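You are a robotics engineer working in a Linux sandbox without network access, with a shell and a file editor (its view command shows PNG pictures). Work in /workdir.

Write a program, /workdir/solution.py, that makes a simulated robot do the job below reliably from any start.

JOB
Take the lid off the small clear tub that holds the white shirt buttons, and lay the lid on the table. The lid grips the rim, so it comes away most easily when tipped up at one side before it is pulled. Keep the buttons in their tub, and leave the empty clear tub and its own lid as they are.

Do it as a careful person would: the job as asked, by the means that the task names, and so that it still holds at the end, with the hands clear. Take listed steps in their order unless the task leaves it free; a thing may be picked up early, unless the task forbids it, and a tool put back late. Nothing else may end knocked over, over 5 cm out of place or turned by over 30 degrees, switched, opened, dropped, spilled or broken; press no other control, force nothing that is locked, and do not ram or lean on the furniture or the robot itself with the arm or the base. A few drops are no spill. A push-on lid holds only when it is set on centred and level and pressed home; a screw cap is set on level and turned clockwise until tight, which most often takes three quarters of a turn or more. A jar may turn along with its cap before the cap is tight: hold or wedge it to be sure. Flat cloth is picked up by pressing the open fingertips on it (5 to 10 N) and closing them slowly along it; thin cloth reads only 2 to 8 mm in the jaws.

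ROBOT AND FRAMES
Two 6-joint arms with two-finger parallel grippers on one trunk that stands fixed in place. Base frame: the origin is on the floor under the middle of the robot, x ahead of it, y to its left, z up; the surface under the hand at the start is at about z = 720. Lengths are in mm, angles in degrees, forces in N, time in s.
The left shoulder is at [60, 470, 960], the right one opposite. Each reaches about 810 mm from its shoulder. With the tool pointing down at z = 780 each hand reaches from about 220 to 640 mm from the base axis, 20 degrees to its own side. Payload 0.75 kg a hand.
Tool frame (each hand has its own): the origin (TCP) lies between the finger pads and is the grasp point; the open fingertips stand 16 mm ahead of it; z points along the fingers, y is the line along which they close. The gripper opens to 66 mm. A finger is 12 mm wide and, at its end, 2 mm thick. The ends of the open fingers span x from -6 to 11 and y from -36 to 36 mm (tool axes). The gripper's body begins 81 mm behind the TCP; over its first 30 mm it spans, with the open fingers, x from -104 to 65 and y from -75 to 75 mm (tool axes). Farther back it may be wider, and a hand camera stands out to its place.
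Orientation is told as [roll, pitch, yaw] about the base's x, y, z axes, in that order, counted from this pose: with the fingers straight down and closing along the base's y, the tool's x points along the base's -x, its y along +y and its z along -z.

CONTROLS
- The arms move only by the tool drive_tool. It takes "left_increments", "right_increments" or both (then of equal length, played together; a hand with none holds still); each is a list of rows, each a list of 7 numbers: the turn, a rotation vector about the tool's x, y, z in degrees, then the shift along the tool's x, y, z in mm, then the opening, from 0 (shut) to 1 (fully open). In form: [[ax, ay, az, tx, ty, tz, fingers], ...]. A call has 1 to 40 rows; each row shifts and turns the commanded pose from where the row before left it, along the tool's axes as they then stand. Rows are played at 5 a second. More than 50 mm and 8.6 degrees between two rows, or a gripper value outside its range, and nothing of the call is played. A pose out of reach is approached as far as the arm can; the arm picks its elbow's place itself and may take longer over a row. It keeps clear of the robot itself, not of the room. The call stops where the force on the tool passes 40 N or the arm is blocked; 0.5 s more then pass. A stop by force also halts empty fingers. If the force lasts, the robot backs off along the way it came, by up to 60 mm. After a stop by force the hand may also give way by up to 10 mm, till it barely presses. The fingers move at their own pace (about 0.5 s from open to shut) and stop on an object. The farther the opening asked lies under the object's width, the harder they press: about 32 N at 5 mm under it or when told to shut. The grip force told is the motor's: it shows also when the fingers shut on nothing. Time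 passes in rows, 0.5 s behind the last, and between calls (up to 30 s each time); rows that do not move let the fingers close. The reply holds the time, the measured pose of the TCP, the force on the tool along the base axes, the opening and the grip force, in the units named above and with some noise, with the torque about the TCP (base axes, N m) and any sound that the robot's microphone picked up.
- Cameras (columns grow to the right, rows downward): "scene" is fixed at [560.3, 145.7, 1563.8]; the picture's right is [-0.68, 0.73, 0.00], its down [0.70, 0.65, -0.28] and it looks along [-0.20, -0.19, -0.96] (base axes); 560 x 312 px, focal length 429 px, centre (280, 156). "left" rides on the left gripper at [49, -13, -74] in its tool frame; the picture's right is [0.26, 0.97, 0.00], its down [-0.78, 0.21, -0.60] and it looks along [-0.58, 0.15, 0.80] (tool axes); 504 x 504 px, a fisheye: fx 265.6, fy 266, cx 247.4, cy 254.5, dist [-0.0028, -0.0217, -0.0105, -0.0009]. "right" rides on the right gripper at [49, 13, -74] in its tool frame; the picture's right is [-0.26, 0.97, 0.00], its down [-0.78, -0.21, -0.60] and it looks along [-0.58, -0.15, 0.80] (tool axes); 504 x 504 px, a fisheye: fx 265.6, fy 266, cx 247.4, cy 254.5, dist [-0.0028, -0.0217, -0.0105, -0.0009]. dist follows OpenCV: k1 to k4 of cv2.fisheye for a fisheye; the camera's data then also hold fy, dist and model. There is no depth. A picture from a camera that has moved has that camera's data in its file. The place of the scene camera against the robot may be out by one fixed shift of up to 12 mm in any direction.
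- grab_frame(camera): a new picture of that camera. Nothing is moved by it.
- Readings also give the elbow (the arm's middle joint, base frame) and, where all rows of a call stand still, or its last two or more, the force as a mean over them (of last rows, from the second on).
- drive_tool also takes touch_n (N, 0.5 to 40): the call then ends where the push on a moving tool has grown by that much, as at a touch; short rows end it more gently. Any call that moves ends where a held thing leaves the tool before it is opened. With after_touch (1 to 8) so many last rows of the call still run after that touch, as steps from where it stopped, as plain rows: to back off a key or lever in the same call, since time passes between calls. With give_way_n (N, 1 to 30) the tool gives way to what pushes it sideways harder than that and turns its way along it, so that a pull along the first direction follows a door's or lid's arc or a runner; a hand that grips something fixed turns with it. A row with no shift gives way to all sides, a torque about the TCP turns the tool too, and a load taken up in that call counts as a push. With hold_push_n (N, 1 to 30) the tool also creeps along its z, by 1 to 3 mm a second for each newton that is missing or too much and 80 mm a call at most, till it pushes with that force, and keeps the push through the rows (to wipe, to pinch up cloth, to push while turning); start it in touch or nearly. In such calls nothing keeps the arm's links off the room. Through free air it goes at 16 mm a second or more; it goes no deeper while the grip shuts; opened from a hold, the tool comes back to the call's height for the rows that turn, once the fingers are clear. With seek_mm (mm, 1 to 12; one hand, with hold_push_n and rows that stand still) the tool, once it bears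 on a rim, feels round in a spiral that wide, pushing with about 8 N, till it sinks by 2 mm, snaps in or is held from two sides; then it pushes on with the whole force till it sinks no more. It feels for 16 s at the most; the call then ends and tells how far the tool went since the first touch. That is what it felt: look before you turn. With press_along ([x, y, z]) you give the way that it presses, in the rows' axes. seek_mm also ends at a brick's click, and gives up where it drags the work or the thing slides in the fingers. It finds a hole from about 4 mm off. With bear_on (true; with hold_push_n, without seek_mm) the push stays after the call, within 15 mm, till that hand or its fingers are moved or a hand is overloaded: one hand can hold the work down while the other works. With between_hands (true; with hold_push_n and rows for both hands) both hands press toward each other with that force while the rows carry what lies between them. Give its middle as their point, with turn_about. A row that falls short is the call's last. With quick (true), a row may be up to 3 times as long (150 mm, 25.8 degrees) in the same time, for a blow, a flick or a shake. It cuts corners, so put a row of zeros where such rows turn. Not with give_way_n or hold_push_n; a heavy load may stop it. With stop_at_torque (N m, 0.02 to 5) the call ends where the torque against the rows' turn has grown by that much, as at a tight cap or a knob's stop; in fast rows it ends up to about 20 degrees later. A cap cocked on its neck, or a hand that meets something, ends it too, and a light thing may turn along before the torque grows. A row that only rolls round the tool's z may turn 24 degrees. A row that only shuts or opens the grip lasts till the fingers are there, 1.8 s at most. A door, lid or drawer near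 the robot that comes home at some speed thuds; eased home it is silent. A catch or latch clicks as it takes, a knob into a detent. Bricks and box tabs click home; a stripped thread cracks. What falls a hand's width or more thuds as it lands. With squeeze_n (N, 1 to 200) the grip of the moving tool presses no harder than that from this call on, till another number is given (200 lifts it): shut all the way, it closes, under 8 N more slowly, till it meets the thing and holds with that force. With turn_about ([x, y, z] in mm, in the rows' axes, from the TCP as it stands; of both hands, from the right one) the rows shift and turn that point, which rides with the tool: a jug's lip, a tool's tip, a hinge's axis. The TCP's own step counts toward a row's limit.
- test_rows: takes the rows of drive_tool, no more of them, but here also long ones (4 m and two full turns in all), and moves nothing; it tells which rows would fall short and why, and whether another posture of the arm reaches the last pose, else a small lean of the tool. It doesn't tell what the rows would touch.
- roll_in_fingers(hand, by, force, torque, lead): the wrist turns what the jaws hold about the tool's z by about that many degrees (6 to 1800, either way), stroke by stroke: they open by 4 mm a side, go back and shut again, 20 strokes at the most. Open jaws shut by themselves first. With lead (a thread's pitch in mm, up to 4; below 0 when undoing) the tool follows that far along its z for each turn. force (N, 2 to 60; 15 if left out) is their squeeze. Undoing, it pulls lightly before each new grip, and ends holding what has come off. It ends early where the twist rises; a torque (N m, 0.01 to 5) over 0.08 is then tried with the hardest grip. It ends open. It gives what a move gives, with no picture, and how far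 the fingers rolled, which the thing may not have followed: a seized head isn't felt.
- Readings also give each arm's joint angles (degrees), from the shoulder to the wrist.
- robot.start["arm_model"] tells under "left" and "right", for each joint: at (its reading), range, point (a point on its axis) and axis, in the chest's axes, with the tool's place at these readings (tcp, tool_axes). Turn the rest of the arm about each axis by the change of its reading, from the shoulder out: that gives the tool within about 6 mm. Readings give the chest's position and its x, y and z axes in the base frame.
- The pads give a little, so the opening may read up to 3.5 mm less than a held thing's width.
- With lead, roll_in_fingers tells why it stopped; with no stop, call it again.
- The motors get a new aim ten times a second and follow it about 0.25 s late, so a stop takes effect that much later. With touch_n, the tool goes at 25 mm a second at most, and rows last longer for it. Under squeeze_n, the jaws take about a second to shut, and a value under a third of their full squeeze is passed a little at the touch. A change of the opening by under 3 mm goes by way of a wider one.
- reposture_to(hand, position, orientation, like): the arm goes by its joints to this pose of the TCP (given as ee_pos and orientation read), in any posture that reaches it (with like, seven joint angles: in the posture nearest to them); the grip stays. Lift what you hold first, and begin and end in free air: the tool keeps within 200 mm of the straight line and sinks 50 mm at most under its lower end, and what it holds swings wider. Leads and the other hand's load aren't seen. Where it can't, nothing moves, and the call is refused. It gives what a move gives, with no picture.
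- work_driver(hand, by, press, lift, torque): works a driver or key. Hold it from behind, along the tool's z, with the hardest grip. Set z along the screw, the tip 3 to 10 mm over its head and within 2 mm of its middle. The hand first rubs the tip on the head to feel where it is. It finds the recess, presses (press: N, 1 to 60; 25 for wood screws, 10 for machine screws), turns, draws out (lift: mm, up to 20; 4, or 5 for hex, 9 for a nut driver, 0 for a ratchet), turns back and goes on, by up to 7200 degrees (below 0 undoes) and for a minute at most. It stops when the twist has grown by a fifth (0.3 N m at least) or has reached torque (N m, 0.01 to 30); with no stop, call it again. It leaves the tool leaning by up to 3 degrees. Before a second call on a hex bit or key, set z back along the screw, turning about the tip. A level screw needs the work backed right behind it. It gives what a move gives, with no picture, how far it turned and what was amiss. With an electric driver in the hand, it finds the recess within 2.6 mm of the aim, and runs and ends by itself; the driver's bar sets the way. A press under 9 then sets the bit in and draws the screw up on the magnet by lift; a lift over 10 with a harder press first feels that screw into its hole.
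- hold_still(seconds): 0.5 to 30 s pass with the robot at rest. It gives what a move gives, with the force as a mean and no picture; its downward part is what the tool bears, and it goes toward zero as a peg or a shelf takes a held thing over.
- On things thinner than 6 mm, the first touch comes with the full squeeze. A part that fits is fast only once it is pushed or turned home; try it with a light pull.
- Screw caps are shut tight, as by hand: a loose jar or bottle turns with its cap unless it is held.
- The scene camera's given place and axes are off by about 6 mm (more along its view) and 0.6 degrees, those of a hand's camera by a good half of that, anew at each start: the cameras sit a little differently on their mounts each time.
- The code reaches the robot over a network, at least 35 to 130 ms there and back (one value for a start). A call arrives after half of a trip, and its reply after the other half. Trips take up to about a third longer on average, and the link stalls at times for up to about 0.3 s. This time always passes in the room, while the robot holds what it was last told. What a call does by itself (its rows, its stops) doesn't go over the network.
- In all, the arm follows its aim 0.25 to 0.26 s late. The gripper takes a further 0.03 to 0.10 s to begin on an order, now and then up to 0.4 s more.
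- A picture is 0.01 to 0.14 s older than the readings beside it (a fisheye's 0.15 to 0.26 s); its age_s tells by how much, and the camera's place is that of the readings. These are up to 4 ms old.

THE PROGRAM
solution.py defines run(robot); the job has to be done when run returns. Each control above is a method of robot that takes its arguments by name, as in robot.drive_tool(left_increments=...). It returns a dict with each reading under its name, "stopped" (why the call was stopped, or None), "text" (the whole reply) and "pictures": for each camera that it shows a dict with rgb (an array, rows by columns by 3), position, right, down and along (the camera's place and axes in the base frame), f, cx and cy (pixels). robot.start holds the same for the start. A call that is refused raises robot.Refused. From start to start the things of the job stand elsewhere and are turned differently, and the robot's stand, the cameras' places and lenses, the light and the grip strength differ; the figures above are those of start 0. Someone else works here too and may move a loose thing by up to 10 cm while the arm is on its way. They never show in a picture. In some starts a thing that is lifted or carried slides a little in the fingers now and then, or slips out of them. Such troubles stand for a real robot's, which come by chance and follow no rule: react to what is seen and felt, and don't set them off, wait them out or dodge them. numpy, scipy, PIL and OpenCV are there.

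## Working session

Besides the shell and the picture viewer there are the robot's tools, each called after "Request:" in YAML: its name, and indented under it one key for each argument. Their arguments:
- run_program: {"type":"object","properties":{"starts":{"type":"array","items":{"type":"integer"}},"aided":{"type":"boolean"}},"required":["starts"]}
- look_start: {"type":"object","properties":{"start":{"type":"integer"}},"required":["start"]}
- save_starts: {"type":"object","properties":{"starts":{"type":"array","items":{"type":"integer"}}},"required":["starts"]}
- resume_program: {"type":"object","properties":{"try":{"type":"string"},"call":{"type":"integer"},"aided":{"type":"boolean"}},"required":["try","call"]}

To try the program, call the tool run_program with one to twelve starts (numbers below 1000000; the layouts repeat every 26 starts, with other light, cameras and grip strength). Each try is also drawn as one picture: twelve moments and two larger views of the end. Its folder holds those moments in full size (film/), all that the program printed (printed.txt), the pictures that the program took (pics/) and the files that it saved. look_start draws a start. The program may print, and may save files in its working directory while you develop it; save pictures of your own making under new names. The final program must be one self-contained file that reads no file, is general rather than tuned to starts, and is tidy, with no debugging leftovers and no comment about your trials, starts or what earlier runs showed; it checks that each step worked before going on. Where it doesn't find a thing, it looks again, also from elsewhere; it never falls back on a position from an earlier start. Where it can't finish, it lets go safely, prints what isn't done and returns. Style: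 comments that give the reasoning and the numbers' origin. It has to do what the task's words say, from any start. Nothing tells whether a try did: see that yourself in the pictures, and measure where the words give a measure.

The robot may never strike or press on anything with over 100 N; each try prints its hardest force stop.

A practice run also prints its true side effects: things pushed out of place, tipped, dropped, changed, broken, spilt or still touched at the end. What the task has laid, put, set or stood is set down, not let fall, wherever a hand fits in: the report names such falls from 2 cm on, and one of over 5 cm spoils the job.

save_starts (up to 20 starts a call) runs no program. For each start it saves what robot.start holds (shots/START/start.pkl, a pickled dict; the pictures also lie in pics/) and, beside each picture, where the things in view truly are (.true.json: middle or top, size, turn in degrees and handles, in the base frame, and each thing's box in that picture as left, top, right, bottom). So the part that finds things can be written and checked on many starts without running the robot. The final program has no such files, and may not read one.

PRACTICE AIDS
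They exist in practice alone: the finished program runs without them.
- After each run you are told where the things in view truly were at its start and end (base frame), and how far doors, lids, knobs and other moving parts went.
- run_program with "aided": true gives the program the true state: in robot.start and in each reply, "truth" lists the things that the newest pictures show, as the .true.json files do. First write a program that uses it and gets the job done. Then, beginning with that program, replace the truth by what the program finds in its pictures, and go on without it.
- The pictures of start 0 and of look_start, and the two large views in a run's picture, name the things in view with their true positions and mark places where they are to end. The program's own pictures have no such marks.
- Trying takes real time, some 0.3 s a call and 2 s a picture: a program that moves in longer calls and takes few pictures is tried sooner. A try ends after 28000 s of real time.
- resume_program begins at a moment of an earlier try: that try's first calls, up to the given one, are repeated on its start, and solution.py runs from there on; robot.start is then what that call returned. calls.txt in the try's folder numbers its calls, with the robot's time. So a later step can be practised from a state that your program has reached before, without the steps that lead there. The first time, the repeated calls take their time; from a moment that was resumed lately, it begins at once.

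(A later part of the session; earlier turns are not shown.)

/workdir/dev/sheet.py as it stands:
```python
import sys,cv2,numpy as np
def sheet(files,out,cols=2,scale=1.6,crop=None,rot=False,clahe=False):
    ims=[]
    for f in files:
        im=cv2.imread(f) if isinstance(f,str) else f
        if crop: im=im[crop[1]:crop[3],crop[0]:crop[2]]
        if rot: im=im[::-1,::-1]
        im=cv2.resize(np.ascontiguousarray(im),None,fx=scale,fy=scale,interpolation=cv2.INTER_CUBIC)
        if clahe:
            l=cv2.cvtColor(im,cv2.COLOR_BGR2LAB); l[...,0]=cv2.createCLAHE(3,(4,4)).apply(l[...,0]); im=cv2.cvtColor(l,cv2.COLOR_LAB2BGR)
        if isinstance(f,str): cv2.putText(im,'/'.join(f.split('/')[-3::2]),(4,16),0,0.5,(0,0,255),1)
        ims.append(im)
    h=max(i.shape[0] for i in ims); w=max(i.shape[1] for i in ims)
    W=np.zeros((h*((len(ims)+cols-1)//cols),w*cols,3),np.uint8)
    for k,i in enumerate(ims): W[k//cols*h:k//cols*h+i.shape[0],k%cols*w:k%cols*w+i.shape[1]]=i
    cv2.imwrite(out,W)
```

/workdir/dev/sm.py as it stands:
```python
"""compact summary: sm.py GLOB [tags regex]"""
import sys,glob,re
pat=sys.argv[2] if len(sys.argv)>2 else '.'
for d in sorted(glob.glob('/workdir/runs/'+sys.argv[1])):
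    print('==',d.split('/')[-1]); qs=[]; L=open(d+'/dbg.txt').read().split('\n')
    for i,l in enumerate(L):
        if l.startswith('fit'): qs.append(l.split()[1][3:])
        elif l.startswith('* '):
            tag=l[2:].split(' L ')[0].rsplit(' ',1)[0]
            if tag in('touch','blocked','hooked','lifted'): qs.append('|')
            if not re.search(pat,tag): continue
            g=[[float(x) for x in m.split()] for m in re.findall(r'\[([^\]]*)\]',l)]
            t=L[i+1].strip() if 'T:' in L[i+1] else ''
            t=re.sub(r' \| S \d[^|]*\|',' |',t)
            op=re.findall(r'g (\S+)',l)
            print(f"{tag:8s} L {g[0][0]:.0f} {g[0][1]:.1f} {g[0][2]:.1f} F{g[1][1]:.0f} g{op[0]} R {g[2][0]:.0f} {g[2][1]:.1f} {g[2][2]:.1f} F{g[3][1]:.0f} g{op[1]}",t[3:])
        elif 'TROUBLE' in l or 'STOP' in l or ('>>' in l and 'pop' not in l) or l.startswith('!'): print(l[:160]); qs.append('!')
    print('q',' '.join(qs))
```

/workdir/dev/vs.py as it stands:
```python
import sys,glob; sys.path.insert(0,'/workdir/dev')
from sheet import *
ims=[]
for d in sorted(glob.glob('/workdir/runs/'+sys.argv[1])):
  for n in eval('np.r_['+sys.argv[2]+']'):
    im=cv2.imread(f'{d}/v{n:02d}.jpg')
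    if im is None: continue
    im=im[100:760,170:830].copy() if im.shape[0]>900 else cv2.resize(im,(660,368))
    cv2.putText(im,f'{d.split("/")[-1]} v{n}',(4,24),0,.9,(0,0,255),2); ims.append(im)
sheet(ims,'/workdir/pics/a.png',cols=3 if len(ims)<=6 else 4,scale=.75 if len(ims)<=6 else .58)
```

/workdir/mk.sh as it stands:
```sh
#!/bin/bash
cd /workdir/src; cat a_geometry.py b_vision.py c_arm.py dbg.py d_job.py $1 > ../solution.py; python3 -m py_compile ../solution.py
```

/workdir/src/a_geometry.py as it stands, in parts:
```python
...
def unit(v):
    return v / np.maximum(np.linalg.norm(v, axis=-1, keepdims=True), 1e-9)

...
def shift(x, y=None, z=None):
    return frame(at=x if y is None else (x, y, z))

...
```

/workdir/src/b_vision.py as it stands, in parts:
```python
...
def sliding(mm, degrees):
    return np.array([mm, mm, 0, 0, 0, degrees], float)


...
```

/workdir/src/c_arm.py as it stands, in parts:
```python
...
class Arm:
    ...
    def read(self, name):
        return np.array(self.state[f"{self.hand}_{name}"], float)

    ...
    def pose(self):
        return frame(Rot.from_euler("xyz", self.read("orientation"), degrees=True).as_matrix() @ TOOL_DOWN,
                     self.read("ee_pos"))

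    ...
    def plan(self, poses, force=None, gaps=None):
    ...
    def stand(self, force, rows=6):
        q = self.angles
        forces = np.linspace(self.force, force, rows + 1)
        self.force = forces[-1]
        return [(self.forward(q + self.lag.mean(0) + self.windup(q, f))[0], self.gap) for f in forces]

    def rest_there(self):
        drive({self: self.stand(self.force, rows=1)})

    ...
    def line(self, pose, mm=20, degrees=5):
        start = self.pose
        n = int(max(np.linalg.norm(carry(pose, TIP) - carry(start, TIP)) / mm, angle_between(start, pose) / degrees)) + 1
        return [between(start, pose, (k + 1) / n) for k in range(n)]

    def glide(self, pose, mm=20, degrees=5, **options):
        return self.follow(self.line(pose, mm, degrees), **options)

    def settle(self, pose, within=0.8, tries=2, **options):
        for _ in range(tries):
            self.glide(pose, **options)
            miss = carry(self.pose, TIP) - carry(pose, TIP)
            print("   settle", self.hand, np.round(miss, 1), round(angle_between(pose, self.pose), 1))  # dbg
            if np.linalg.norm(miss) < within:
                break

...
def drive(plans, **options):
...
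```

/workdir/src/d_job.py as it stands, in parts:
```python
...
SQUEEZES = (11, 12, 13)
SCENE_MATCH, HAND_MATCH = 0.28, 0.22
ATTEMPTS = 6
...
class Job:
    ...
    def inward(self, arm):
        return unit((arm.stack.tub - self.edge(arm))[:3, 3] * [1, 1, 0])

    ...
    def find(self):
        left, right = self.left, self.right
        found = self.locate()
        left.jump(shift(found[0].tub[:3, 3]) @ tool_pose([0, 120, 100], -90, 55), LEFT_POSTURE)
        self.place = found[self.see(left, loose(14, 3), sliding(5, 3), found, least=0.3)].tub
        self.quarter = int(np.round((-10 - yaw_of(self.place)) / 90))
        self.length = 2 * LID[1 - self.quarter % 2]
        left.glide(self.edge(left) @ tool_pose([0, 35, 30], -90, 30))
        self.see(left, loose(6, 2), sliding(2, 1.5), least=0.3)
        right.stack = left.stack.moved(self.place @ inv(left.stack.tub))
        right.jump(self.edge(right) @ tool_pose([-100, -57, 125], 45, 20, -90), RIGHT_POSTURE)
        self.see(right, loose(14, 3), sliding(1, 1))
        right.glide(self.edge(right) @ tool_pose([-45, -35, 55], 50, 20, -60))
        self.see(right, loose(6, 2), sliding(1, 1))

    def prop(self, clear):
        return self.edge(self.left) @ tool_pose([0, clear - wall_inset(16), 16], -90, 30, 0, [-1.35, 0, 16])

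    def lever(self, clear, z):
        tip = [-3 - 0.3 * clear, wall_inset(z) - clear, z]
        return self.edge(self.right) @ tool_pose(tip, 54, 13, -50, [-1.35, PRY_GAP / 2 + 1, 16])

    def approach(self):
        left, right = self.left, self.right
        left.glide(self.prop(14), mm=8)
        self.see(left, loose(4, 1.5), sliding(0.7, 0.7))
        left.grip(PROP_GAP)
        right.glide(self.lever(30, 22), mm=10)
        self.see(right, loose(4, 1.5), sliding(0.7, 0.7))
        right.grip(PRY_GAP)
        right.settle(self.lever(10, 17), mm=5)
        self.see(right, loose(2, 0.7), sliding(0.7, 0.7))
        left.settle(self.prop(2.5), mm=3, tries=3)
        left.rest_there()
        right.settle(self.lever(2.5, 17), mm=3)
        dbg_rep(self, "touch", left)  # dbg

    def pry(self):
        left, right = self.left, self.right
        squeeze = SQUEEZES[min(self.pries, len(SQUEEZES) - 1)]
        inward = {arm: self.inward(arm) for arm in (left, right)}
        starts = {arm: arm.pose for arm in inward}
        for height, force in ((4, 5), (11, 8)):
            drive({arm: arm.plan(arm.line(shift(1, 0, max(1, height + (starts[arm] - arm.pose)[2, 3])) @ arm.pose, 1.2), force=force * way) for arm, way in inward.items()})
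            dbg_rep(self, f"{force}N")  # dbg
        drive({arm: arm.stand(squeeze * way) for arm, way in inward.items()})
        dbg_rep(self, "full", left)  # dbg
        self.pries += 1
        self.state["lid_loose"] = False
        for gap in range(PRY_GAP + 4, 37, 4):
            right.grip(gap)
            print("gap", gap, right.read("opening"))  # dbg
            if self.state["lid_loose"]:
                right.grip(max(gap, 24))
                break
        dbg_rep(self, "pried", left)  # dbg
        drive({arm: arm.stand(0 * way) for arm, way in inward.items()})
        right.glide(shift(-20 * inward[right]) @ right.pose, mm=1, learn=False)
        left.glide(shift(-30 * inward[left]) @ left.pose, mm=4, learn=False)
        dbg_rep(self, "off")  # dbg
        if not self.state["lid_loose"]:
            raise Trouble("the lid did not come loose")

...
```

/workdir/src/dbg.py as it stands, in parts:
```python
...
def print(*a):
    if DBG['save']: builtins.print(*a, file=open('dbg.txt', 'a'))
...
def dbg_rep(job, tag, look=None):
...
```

```bash
cd /workdir && python3 dev/sm.py '026*' 'full|narrow|pinched|lowered'
```

```text
== 026_start1
full     L 16 52.7 29.1 F8 g34.3 R -8 -48.4 27.5 F-11 g7.8 tub 556 80 793 y-1 t1 | lid 556 81 812 y-1 t1 | S lid 590 80 758 y-90 t0
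! spot -140 10 0.0
narrow   L 5 14.2 69.5 F7 g10.9 R -3 -66.3 35.8 F0 g12.0 tub 554 71 782 y-1 t0 | lid 553 65 818 y2 t20 | S lid 590 80 758 y-90 t0
pinched  L 5 14.3 74.4 F5 g1.6 R -4 -85.1 42.0 F11 g12.0 tub 554 71 782 y-1 t0 | lid 553 63 826 y1 t11 | S lid 590 80 758 y-90 t0
lowered  L -136 37.6 -25.7 F5 g50.2 R -4 -85.9 45.9 F6 g12.0 tub 554 71 782 y-1 t0 | lid 418 81 730 y1 t7 | S lid 590 80 758 y-90 t0
! laid 0.39 (8.5 -51.3 6.4; -0.0 -0.5 0.9) tub 554 71 782 y-1 t0 | lid 416 87 723 y2 t0 | S 590 80 740 y-90 t0 | S lid 590 80 758 y-90 t0
q 41 25 49 31 35 43 34 27 | 34 33 | ! 49 45 | | ! 35
== 026_start11
full     L 15 47.0 32.3 F11 g34.2 R -7 -53.2 23.3 F-10 g8.1 tub 558 76 793 y-2 t5 | lid 558 75 812 y-2 t5 | S lid 589 79 758 y-91 t0
! spot -140 10 0.0
narrow   L 5 15.9 69.6 F3 g11.0 R -3 -67.1 36.4 F1 g11.9 tub 557 68 782 y-3 t0 | lid 557 60 820 y-3 t22 | S lid 589 79 758 y-90 t0
pinched  L 6 15.4 73.6 F6 g2.0 R -6 -82.8 43.1 F11 g11.9 tub 557 68 782 y-3 t0 | lid 557 56 827 y-4 t13 | S lid 589 79 758 y-90 t0
lowered  L -133 42.3 -35.1 F5 g49.9 R -5 -83.6 47.3 F6 g11.9 tub 557 68 782 y-3 t0 | lid 418 74 734 y-3 t10 | S lid 589 79 758 y-90 t0
! laid 0.45 (-0.1 -40.5 2.3; 0.1 -1.2 0.8) tub 557 68 782 y-3 t0 | lid 415 99 723 y-2 t0 | S 589 80 740 y-91 t0 | S lid 589 79 758 y-90 t0
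q 25 44 44 33 36 37 34 29 | 34 34 | ! 40 46 | | ! 32
== 026_start12
full     L 14 48.5 29.9 F15 g34.0 R -4 -49.2 30.5 F-13 g6.5 tub 558 28 793 y-1 t2 | lid 559 28 812 y-1 t2 | S lid 590 30 758 y-90 t0
! spot -140 10 0.0
narrow   L 5 15.9 69.6 F4 g11.1 R -5 -68.4 33.7 F0 g11.6 tub 553 21 782 y0 t0 | lid 554 12 818 y0 t22 | S lid 591 29 758 y-89 t0
pinched  L 5 15.5 73.8 F6 g2.2 R -3 -83.7 45.3 F10 g11.6 tub 553 21 782 y0 t0 | lid 554 9 825 y0 t14 | S lid 591 29 758 y-89 t0
lowered  L -137 44.3 -29.5 F7 g50.2 R -3 -84.4 48.7 F4 g11.6 tub 553 21 782 y0 t0 | lid 414 32 733 y1 t9 | S lid 591 29 758 y-89 t0
! laid 0.44 (-4.2 -36.9 -2.8; 1.2 0.7 -1.2) tub 553 21 782 y0 t0 | lid 416 54 723 y-1 t0 | S 590 30 740 y-90 t0 | S lid 591 29 758 y-89 t0
q 38 20 31 34 42 28 41 37 | 38 37 | ! 37 40 | | ! 37
== 026_start13
full     L 16 48.5 31.7 F14 g34.2 R -4 -51.7 28.1 F-15 g7.9 tub 559 77 794 y0 t4 | lid 559 76 813 y0 t4 | S lid 590 80 758 y-90 t0
! spot -140 10 0.0
narrow   L 4 15.3 69.9 F6 g11.2 R -5 -67.3 33.2 F0 g12.2 tub 559 69 782 y-2 t0 | lid 552 60 818 y0 t19 | S lid 590 79 758 y-90 t0
pinched  L 6 14.5 75.6 F1 g1.8 R -3 -84.1 46.5 F12 g12.2 tub 559 69 782 y-2 t0 | lid 553 58 826 y1 t13 | S lid 590 79 758 y-90 t0
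lowered  L -132 37.4 -40.5 F8 g49.7 R -3 -84.8 50.4 F5 g12.2 tub 559 69 782 y-2 t0 | lid 412 88 733 y-1 t10 | S lid 590 79 758 y-90 t0
! laid 0.44 (-0.9 -43.2 3.6; 0.0 -1.8 3.0) tub 559 69 782 y-2 t0 | lid 412 92 723 y0 t0 | S 590 80 740 y-90 t0 | S lid 590 79 758 y-90 t0
q 42 23 30 35 39 36 34 36 | 29 32 | ! 45 44 | | ! 36
== 026_start14
full     L 16 46.7 31.1 F13 g34.0 R -6 -49.0 29.8 F-12 g8.2 tub 559 76 794 y-1 t1 | lid 558 76 812 y-1 t1 | S lid 590 80 758 y-90 t0
! spot -140 10 0.0
narrow   L 6 15.2 69.5 F5 g11.0 R -3 -67.7 34.1 F1 g11.8 tub 557 68 782 y-2 t0 | lid 559 55 818 y-3 t23 | S lid 590 80 758 y-90 t0
pinched  L 6 14.6 72.2 F1 g3.0 R -3 -83.9 45.8 F11 g11.8 tub 557 68 782 y-2 t0 | lid 559 52 824 y-4 t17 | S lid 590 80 758 y-90 t0
lowered  L -134 49.8 -32.3 F3 g49.8 R -3 -84.2 49.5 F5 g11.8 tub 557 68 782 y-2 t0 | lid 420 81 736 y-4 t12 | S lid 590 80 758 y-90 t0
! laid 0.46 (-6.6 -36.7 -6.1; 0.7 0.9 -1.2) tub 557 68 782 y-2 t0 | lid 426 114 723 y-3 t0 | S 590 80 740 y-90 t0 | S lid 590 80 758 y-90 t0
q 35 17 42 35 35 47 35 35 | 35 34 | ! 39 45 | | ! 36
== 026_start15
full     L 16 48.3 31.8 F13 g34.0 R -2 -51.7 25.6 F-16 g8.1 tub 562 78 797 y0 t2 | lid 562 78 816 y0 t2 | S lid 590 81 758 y-90 t0
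! spot -140 10 0.0
narrow   L 5 15.5 70.5 F4 g11.5 R -1 -67.8 37.1 F-0 g11.8 tub 562 72 782 y0 t0 | lid 564 63 819 y-2 t22 | S lid 590 81 758 y-90 t0
pinched  L 6 15.0 74.3 F6 g2.2 R -4 -85.0 45.1 F10 g11.8 tub 562 72 782 y0 t0 | lid 564 60 826 y-2 t14 | S lid 590 81 758 y-90 t0
lowered  L -133 54.7 -35.6 F6 g50.0 R -4 -85.7 48.1 F5 g11.8 tub 562 72 782 y0 t0 | lid 422 84 734 y-1 t11 | S lid 590 81 758 y-90 t0
! laid 0.48 (-0.4 -40.3 -0.1; 0.9 -0.3 0.0) tub 562 72 782 y0 t0 | lid 426 109 723 y-1 t0 | S 590 81 740 y-90 t0 | S lid 590 81 758 y-90 t0
q 41 25 47 37 36 42 40 39 | 36 40 | ! 44 41 | | ! 34
== 026_start16
full     L 14 50.4 28.8 F15 g34.0 R -8 -49.6 24.3 F-12 g8.2 tub 559 77 793 y-1 t2 | lid 559 77 812 y-1 t2 | S lid 590 80 758 y-90 t0
! spot -140 10 0.0
narrow   L 5 15.5 69.1 F4 g11.6 R -4 -65.5 36.1 F1 g12.2 tub 558 68 782 y-1 t0 | lid 556 64 820 y0 t18 | S lid 590 80 758 y-90 t0
pinched  L 5 14.9 74.2 F3 g1.8 R -5 -82.3 46.0 F14 g12.2 tub 558 68 782 y-1 t0 | lid 556 61 827 y0 t12 | S lid 590 80 758 y-90 t0
lowered  L -134 27.7 -32.2 F7 g54.4 R -4 -83.1 49.8 F5 g12.2 tub 558 68 782 y-1 t0 | lid 420 79 731 y0 t7 | S lid 590 80 758 y-90 t0
! laid 0.46 (7.2 -45.3 2.4; 0.4 -0.9 2.2) tub 558 68 782 y-1 t0 | lid 418 81 723 y0 t0 | S 590 80 740 y-90 t0 | S lid 590 80 758 y-90 t0
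q 39 22 46 33 37 44 27 26 | 35 33 | ! 48 42 | | ! 33
== 026_start9
full     L 15 51.8 26.4 F15 g34.2 R -6 -47.2 33.1 F-14 g7.6 tub 558 81 794 y-1 t3 | lid 558 82 813 y-1 t3 | S lid 590 80 758 y-90 t0
! spot -140 10 0.006
narrow   L 6 15.0 69.0 F5 g11.0 R -3 -67.4 34.0 F1 g11.8 tub 558 72 782 y0 t0 | lid 559 66 819 y0 t21 | S lid 590 80 758 y-90 t0
pinched  L 7 14.4 74.3 F-1 g1.9 R -4 -83.1 44.3 F11 g11.8 tub 558 72 782 y0 t0 | lid 560 63 828 y0 t11 | S lid 590 80 758 y-90 t0
lowered  L -134 45.1 -30.7 F4 g49.8 R -4 -82.8 48.8 F3 g11.8 tub 558 72 782 y0 t0 | lid 420 84 734 y-1 t11 | S lid 590 80 758 y-90 t0
! laid 0.42 (0.2 -41.5 3.1; 0.6 -1.2 0.1) tub 558 72 782 y0 t0 | lid 420 102 723 y0 t0 | S 590 80 740 y-90 t0 | S lid 590 80 758 y-90 t0
q 36 18 42 34 37 37 37 29 | 35 35 | ! 44 48 | | ! 35
```

```bash
cd /workdir && grep -c 'heard' runs/026*/dbg.txt | tr '\n' ' '; python3 dev/sm.py '026_start1[123]' 'touch|N|full|pried|off|hooked' | grep -v '^!\|^q'; for s in 12 13; do grep '^fit' runs/026_start$s/dbg.txt | head -8 | cut -c1-110; done; python3 dev/vs.py '026_start1[23]' '1,3,6'
```

```text
runs/026_start1/dbg.txt:1 runs/026_start11/dbg.txt:1 runs/026_start12/dbg.txt:1 runs/026_start13/dbg.txt:1 runs/026_start14/dbg.txt:1 runs/026_start15/dbg.txt:1 runs/026_start16/dbg.txt:1 runs/026_start9/dbg.txt:1 == 026_start11
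touch    L 15 53.4 15.1 F-1 g33.9 R -3 -53.9 16.1 F-8 g8.1 tub 559 79 782 y-1 t0 | lid 559 79 800 y-1 t0 | S lid 590 80 758 y-90 t0
5N       L 15 50.4 25.4 F5 g34.2 R -5 -53.8 15.6 F8 g7.8 
8N       L 15 47.2 31.0 F7 g34.2 R -6 -53.6 21.4 F6 g8.4 
full     L 15 47.0 32.3 F11 g34.2 R -7 -53.2 23.3 F-10 g8.1 tub 558 76 793 y-2 t5 | lid 558 75 812 y-2 t5 | S lid 589 79 758 y-91 t0
pried    L 14 46.7 32.7 F11 g34.5 R -10 -52.0 18.8 F-6 g22.6 tub 557 76 792 y-3 t6 | lid 557 74 813 y-1 t5 | S lid 589 79 758 y-91 t0
off      L 14 79.3 33.0 F-4 g33.9 R -10 -75.7 17.3 F10 g23.8 
hooked   L 7 51.7 48.6 F-6 g29.9 R -3 -67.2 36.1 F0 g11.9 tub 557 68 782 y-3 t0 | lid 557 66 807 y-3 t7 | S lid 589 79 758 y-90 t0
== 026_start12
touch    L 17 53.0 17.2 F1 g34.0 R -3 -53.2 18.1 F-9 g7.0 
5N       L 16 50.3 22.2 F-2 g34.0 R -4 -51.6 20.2 F1 g6.8 
8N       L 16 48.6 29.2 F6 g34.0 R -4 -50.6 28.7 F3 g6.8 
full     L 14 48.5 29.9 F15 g34.0 R -4 -49.2 30.5 F-13 g6.5 tub 558 28 793 y-1 t2 | lid 559 28 812 y-1 t2 | S lid 590 30 758 y-90 t0
pried    L 14 48.3 30.1 F12 g34.3 R -8 -48.1 24.6 F-14 g23.8 tub 556 29 790 y-3 t5 | lid 556 29 813 y-1 t1 | S lid 590 30 758 y-90 t0
off      L 15 78.6 31.8 F-8 g34.0 R -9 -69.5 26.0 F9 g24.3 
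hooked   L 5 52.3 46.8 F-10 g30.0 R -4 -68.5 33.4 F1 g11.6 tub 553 21 782 y0 t0 | lid 553 21 806 y2 t6 | S lid 591 29 758 y-89 t0
== 026_start13
touch    L 17 52.7 15.8 F0 g33.8 R -3 -53.9 18.1 F-13 g7.9 tub 560 78 782 y0 t0 | lid 560 78 801 y0 t0 | S lid 590 80 758 y-90 t0
5N       L 16 50.3 21.9 F6 g34.2 R -3 -53.2 19.5 F7 g7.9 
8N       L 16 48.4 30.3 F7 g34.2 R -4 -52.8 25.3 F4 g7.9 
full     L 16 48.5 31.7 F14 g34.2 R -4 -51.7 28.1 F-15 g7.9 tub 559 77 794 y0 t4 | lid 559 76 813 y0 t4 | S lid 590 80 758 y-90 t0
pried    L 15 48.6 32.2 F13 g34.2 R -7 -50.5 23.0 F-16 g23.0 tub 557 77 792 y-1 t6 | lid 554 76 815 y1 t5 | S lid 590 80 758 y-90 t0
off      L 15 79.3 32.0 F-7 g33.8 R -6 -72.9 21.4 F11 g23.8 
hooked   L 6 51.0 48.1 F-5 g29.9 R -5 -67.4 32.8 F1 g12.2 tub 559 69 782 y-2 t0 | lid 554 67 807 y1 t6 | S lid 590 79 758 y-90 t0
fit1 q0.38 (556.2 23.8 761.1; -1.2 1.6 -1.8) in lo (-2.5 32.6 42.0; 0.0 0.0 -88.9) 
fit2 q0.20 (588.5 20.0 715.1; -0.1 -1.4 -91.0) in lo (-25.2 9.9 42.0; 0.0 0.0 90.2) 
fit3 q0.31 (561.9 27.9 767.9; -1.0 -0.6 -0.7) in lo (-0.5 29.3 42.0; 0.0 0.0 -89.7) 
fit4 q0.34 (556.8 34.8 768.5; -3.2 -4.0 1.9) in lo (-1.5 29.8 42.0; 0.0 0.0 -89.7) 
fit5 q0.42 (553.2 33.7 765.8; -1.9 -3.4 1.8) in lo (-1.9 29.8 42.0; 0.0 0.0 -89.3) 
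fit6 q0.28 (562.1 28.4 767.9; -1.7 -0.1 0.5) in lo (-1.0 29.7 42.0; 0.0 0.0 -89.4) 
fit7 q0.41 (552.6 33.9 762.5; -1.9 -3.8 2.2) in lo (-1.4 29.8 42.0; 0.0 0.0 -89.0) 
fit8 q0.37 (551.0 33.7 763.9; -0.7 -3.9 1.8) in lo (-1.2 30.5 42.0; 0.0 0.0 -89.4) 
fit1 q0.42 (559.6 77.7 750.3; 2.2 1.2 2.9) in lo (1.3 -30.0 42.0; 0.0 0.0 90.8) 
fit2 q0.23 (589.0 81.4 706.7; -1.1 2.6 -88.2) in lo (-25.4 -9.2 42.0; 0.0 0.0 89.4) 
fit3 q0.30 (556.0 73.8 753.5; 3.0 2.0 2.7) in lo (0.5 -28.6 42.0; 0.0 0.0 89.7) 
fit4 q0.35 (571.6 69.3 757.2; -2.7 -1.5 -0.7) in lo (1.5 -29.4 42.0; 0.0 0.0 90.4) 
fit5 q0.39 (570.6 70.0 760.0; -1.4 -1.2 -0.3) in lo (1.6 -30.0 42.0; 0.0 0.0 91.0) 
fit6 q0.36 (554.8 74.6 755.3; 1.9 2.6 1.5) in lo (0.5 -29.8 42.0; 0.0 0.0 90.1) 
fit7 q0.34 (571.6 70.5 760.2; -1.2 -1.6 -0.5) in lo (1.9 -30.5 42.0; 0.0 0.0 90.8) 
fit8 q0.36 (570.7 70.9 761.2; -0.3 -1.3 -0.8) in lo (1.4 -30.4 42.0; 0.0 0.0 90.6) 
```

View /workdir/pics/a.png

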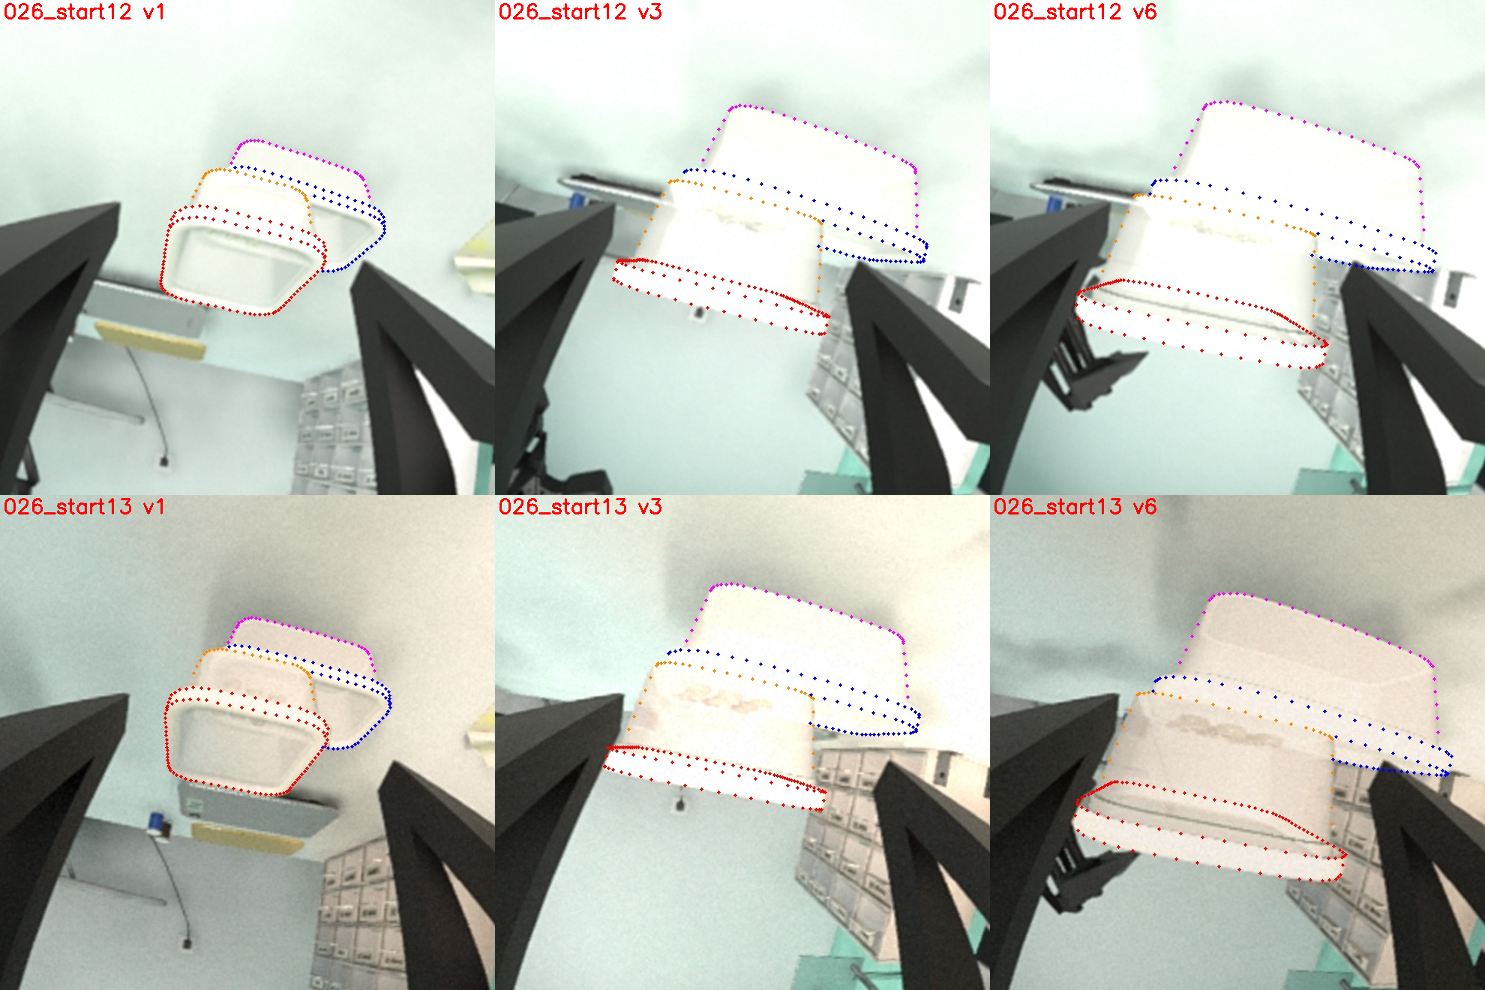

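```bash
cd /workdir && python3 - <<'E'
s=open('/workdir/src/d_job.py').read()
def rep(a,b):
    global s
    assert a in s, a
    s=s.replace(a,b)
def cut(a,b,new):
    global s
    i=s.index(a); j=s.index(b,i) if b else len(s)
    s=s[:i]+new+s[j:]
rep("0.28, 0.22","0.28, 0.2")
rep("found, least=0.3)","found, least=SCENE_MATCH)")
rep("sliding(2, 1.5), least=0.3)","sliding(2, 1.5))")
rep('''        left.settle(self.prop(2.5), mm=3, tries=3)
        left.rest_there()
        right.settle(self.lever(2.5, 17), mm=3)
''','''        for arm, pose in ((left, self.prop(2.5)), (right, self.lever(2.5, 17))):
            arm.glide(shift(0, 0, 9) @ arm.pose, mm=1.2)
            arm.settle(shift(-6 * self.inward(arm)) @ pose, mm=3, tries=1)
            arm.settle(pose, mm=3)
            arm.rest_there()
''')
cut("        starts = {arm: arm.pose","        drive({arm: arm.stand(squeeze",'''        starts = {arm: arm.pose[2, 3] for arm in inward}
        aside = 2 * unit((left.stack.lower - left.stack.tub)[:2, 3])
        for height, force in ((4, 5), (11, 8)):
            goals = {arm: shift(*aside, max(1, starts[arm] + height - arm.pose[2, 3])) @ arm.pose for arm in inward}
            drive({arm: arm.plan(arm.line(goals[arm], 1.2), force * way) for arm, way in inward.items()})
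            dbg_rep(self, f"{force}N")  # dbg
''')
open('/workdir/src/d_job.py','w').write(s)
E
./mk.sh; cat > dev/rise.py <<'E'
import sys,glob,re
for d in sorted(glob.glob('/workdir/runs/'+sys.argv[1])):
    out=[d.split('/')[-1]]; qs=[]; last=''
    for l in open(d+'/dbg.txt'):
        if l.startswith('fit'): qs.append(l.split()[1][3:])
        if l.startswith('* '):
            tag=l[2:].split(' L ')[0].rsplit(' ',1)[0]
            g=[[float(x) for x in m.split()] for m in re.findall(r'\[([^\]]*)\]',l)]
            if tag=='touch': z0=g[0][2],g[2][2]; out.append(f'z0 {z0[0]:.0f},{z0[1]:.0f} rise')
            if tag in('5N','8N','full','pried'): out.append(f'{g[0][2]-z0[0]:.0f},{g[2][2]-z0[1]:.0f}')
            if tag=='pried': out.append(f'F{g[1][1]:.0f},{g[3][1]:.0f}')
            if tag=='pinched': out.append('pinch '+re.findall(r'g (\S+)',l)[0])
        if l.startswith('gap') and 'pop' in last: out.append('pop@'+l.split()[1])
        if l.startswith('! laid'): out.append(' '.join(l.split()[1:6]))
        if l.startswith('! spot') and float(l.split()[-1])>0.005: out.append(l[2:-1])
        if 'TROUBLE' in l or '>>' in l and 'pop' not in l: out.append(l.strip()[:110])
        last=l
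    print(*out,'\n     q',*qs)
E
```

```text
(no output)
```

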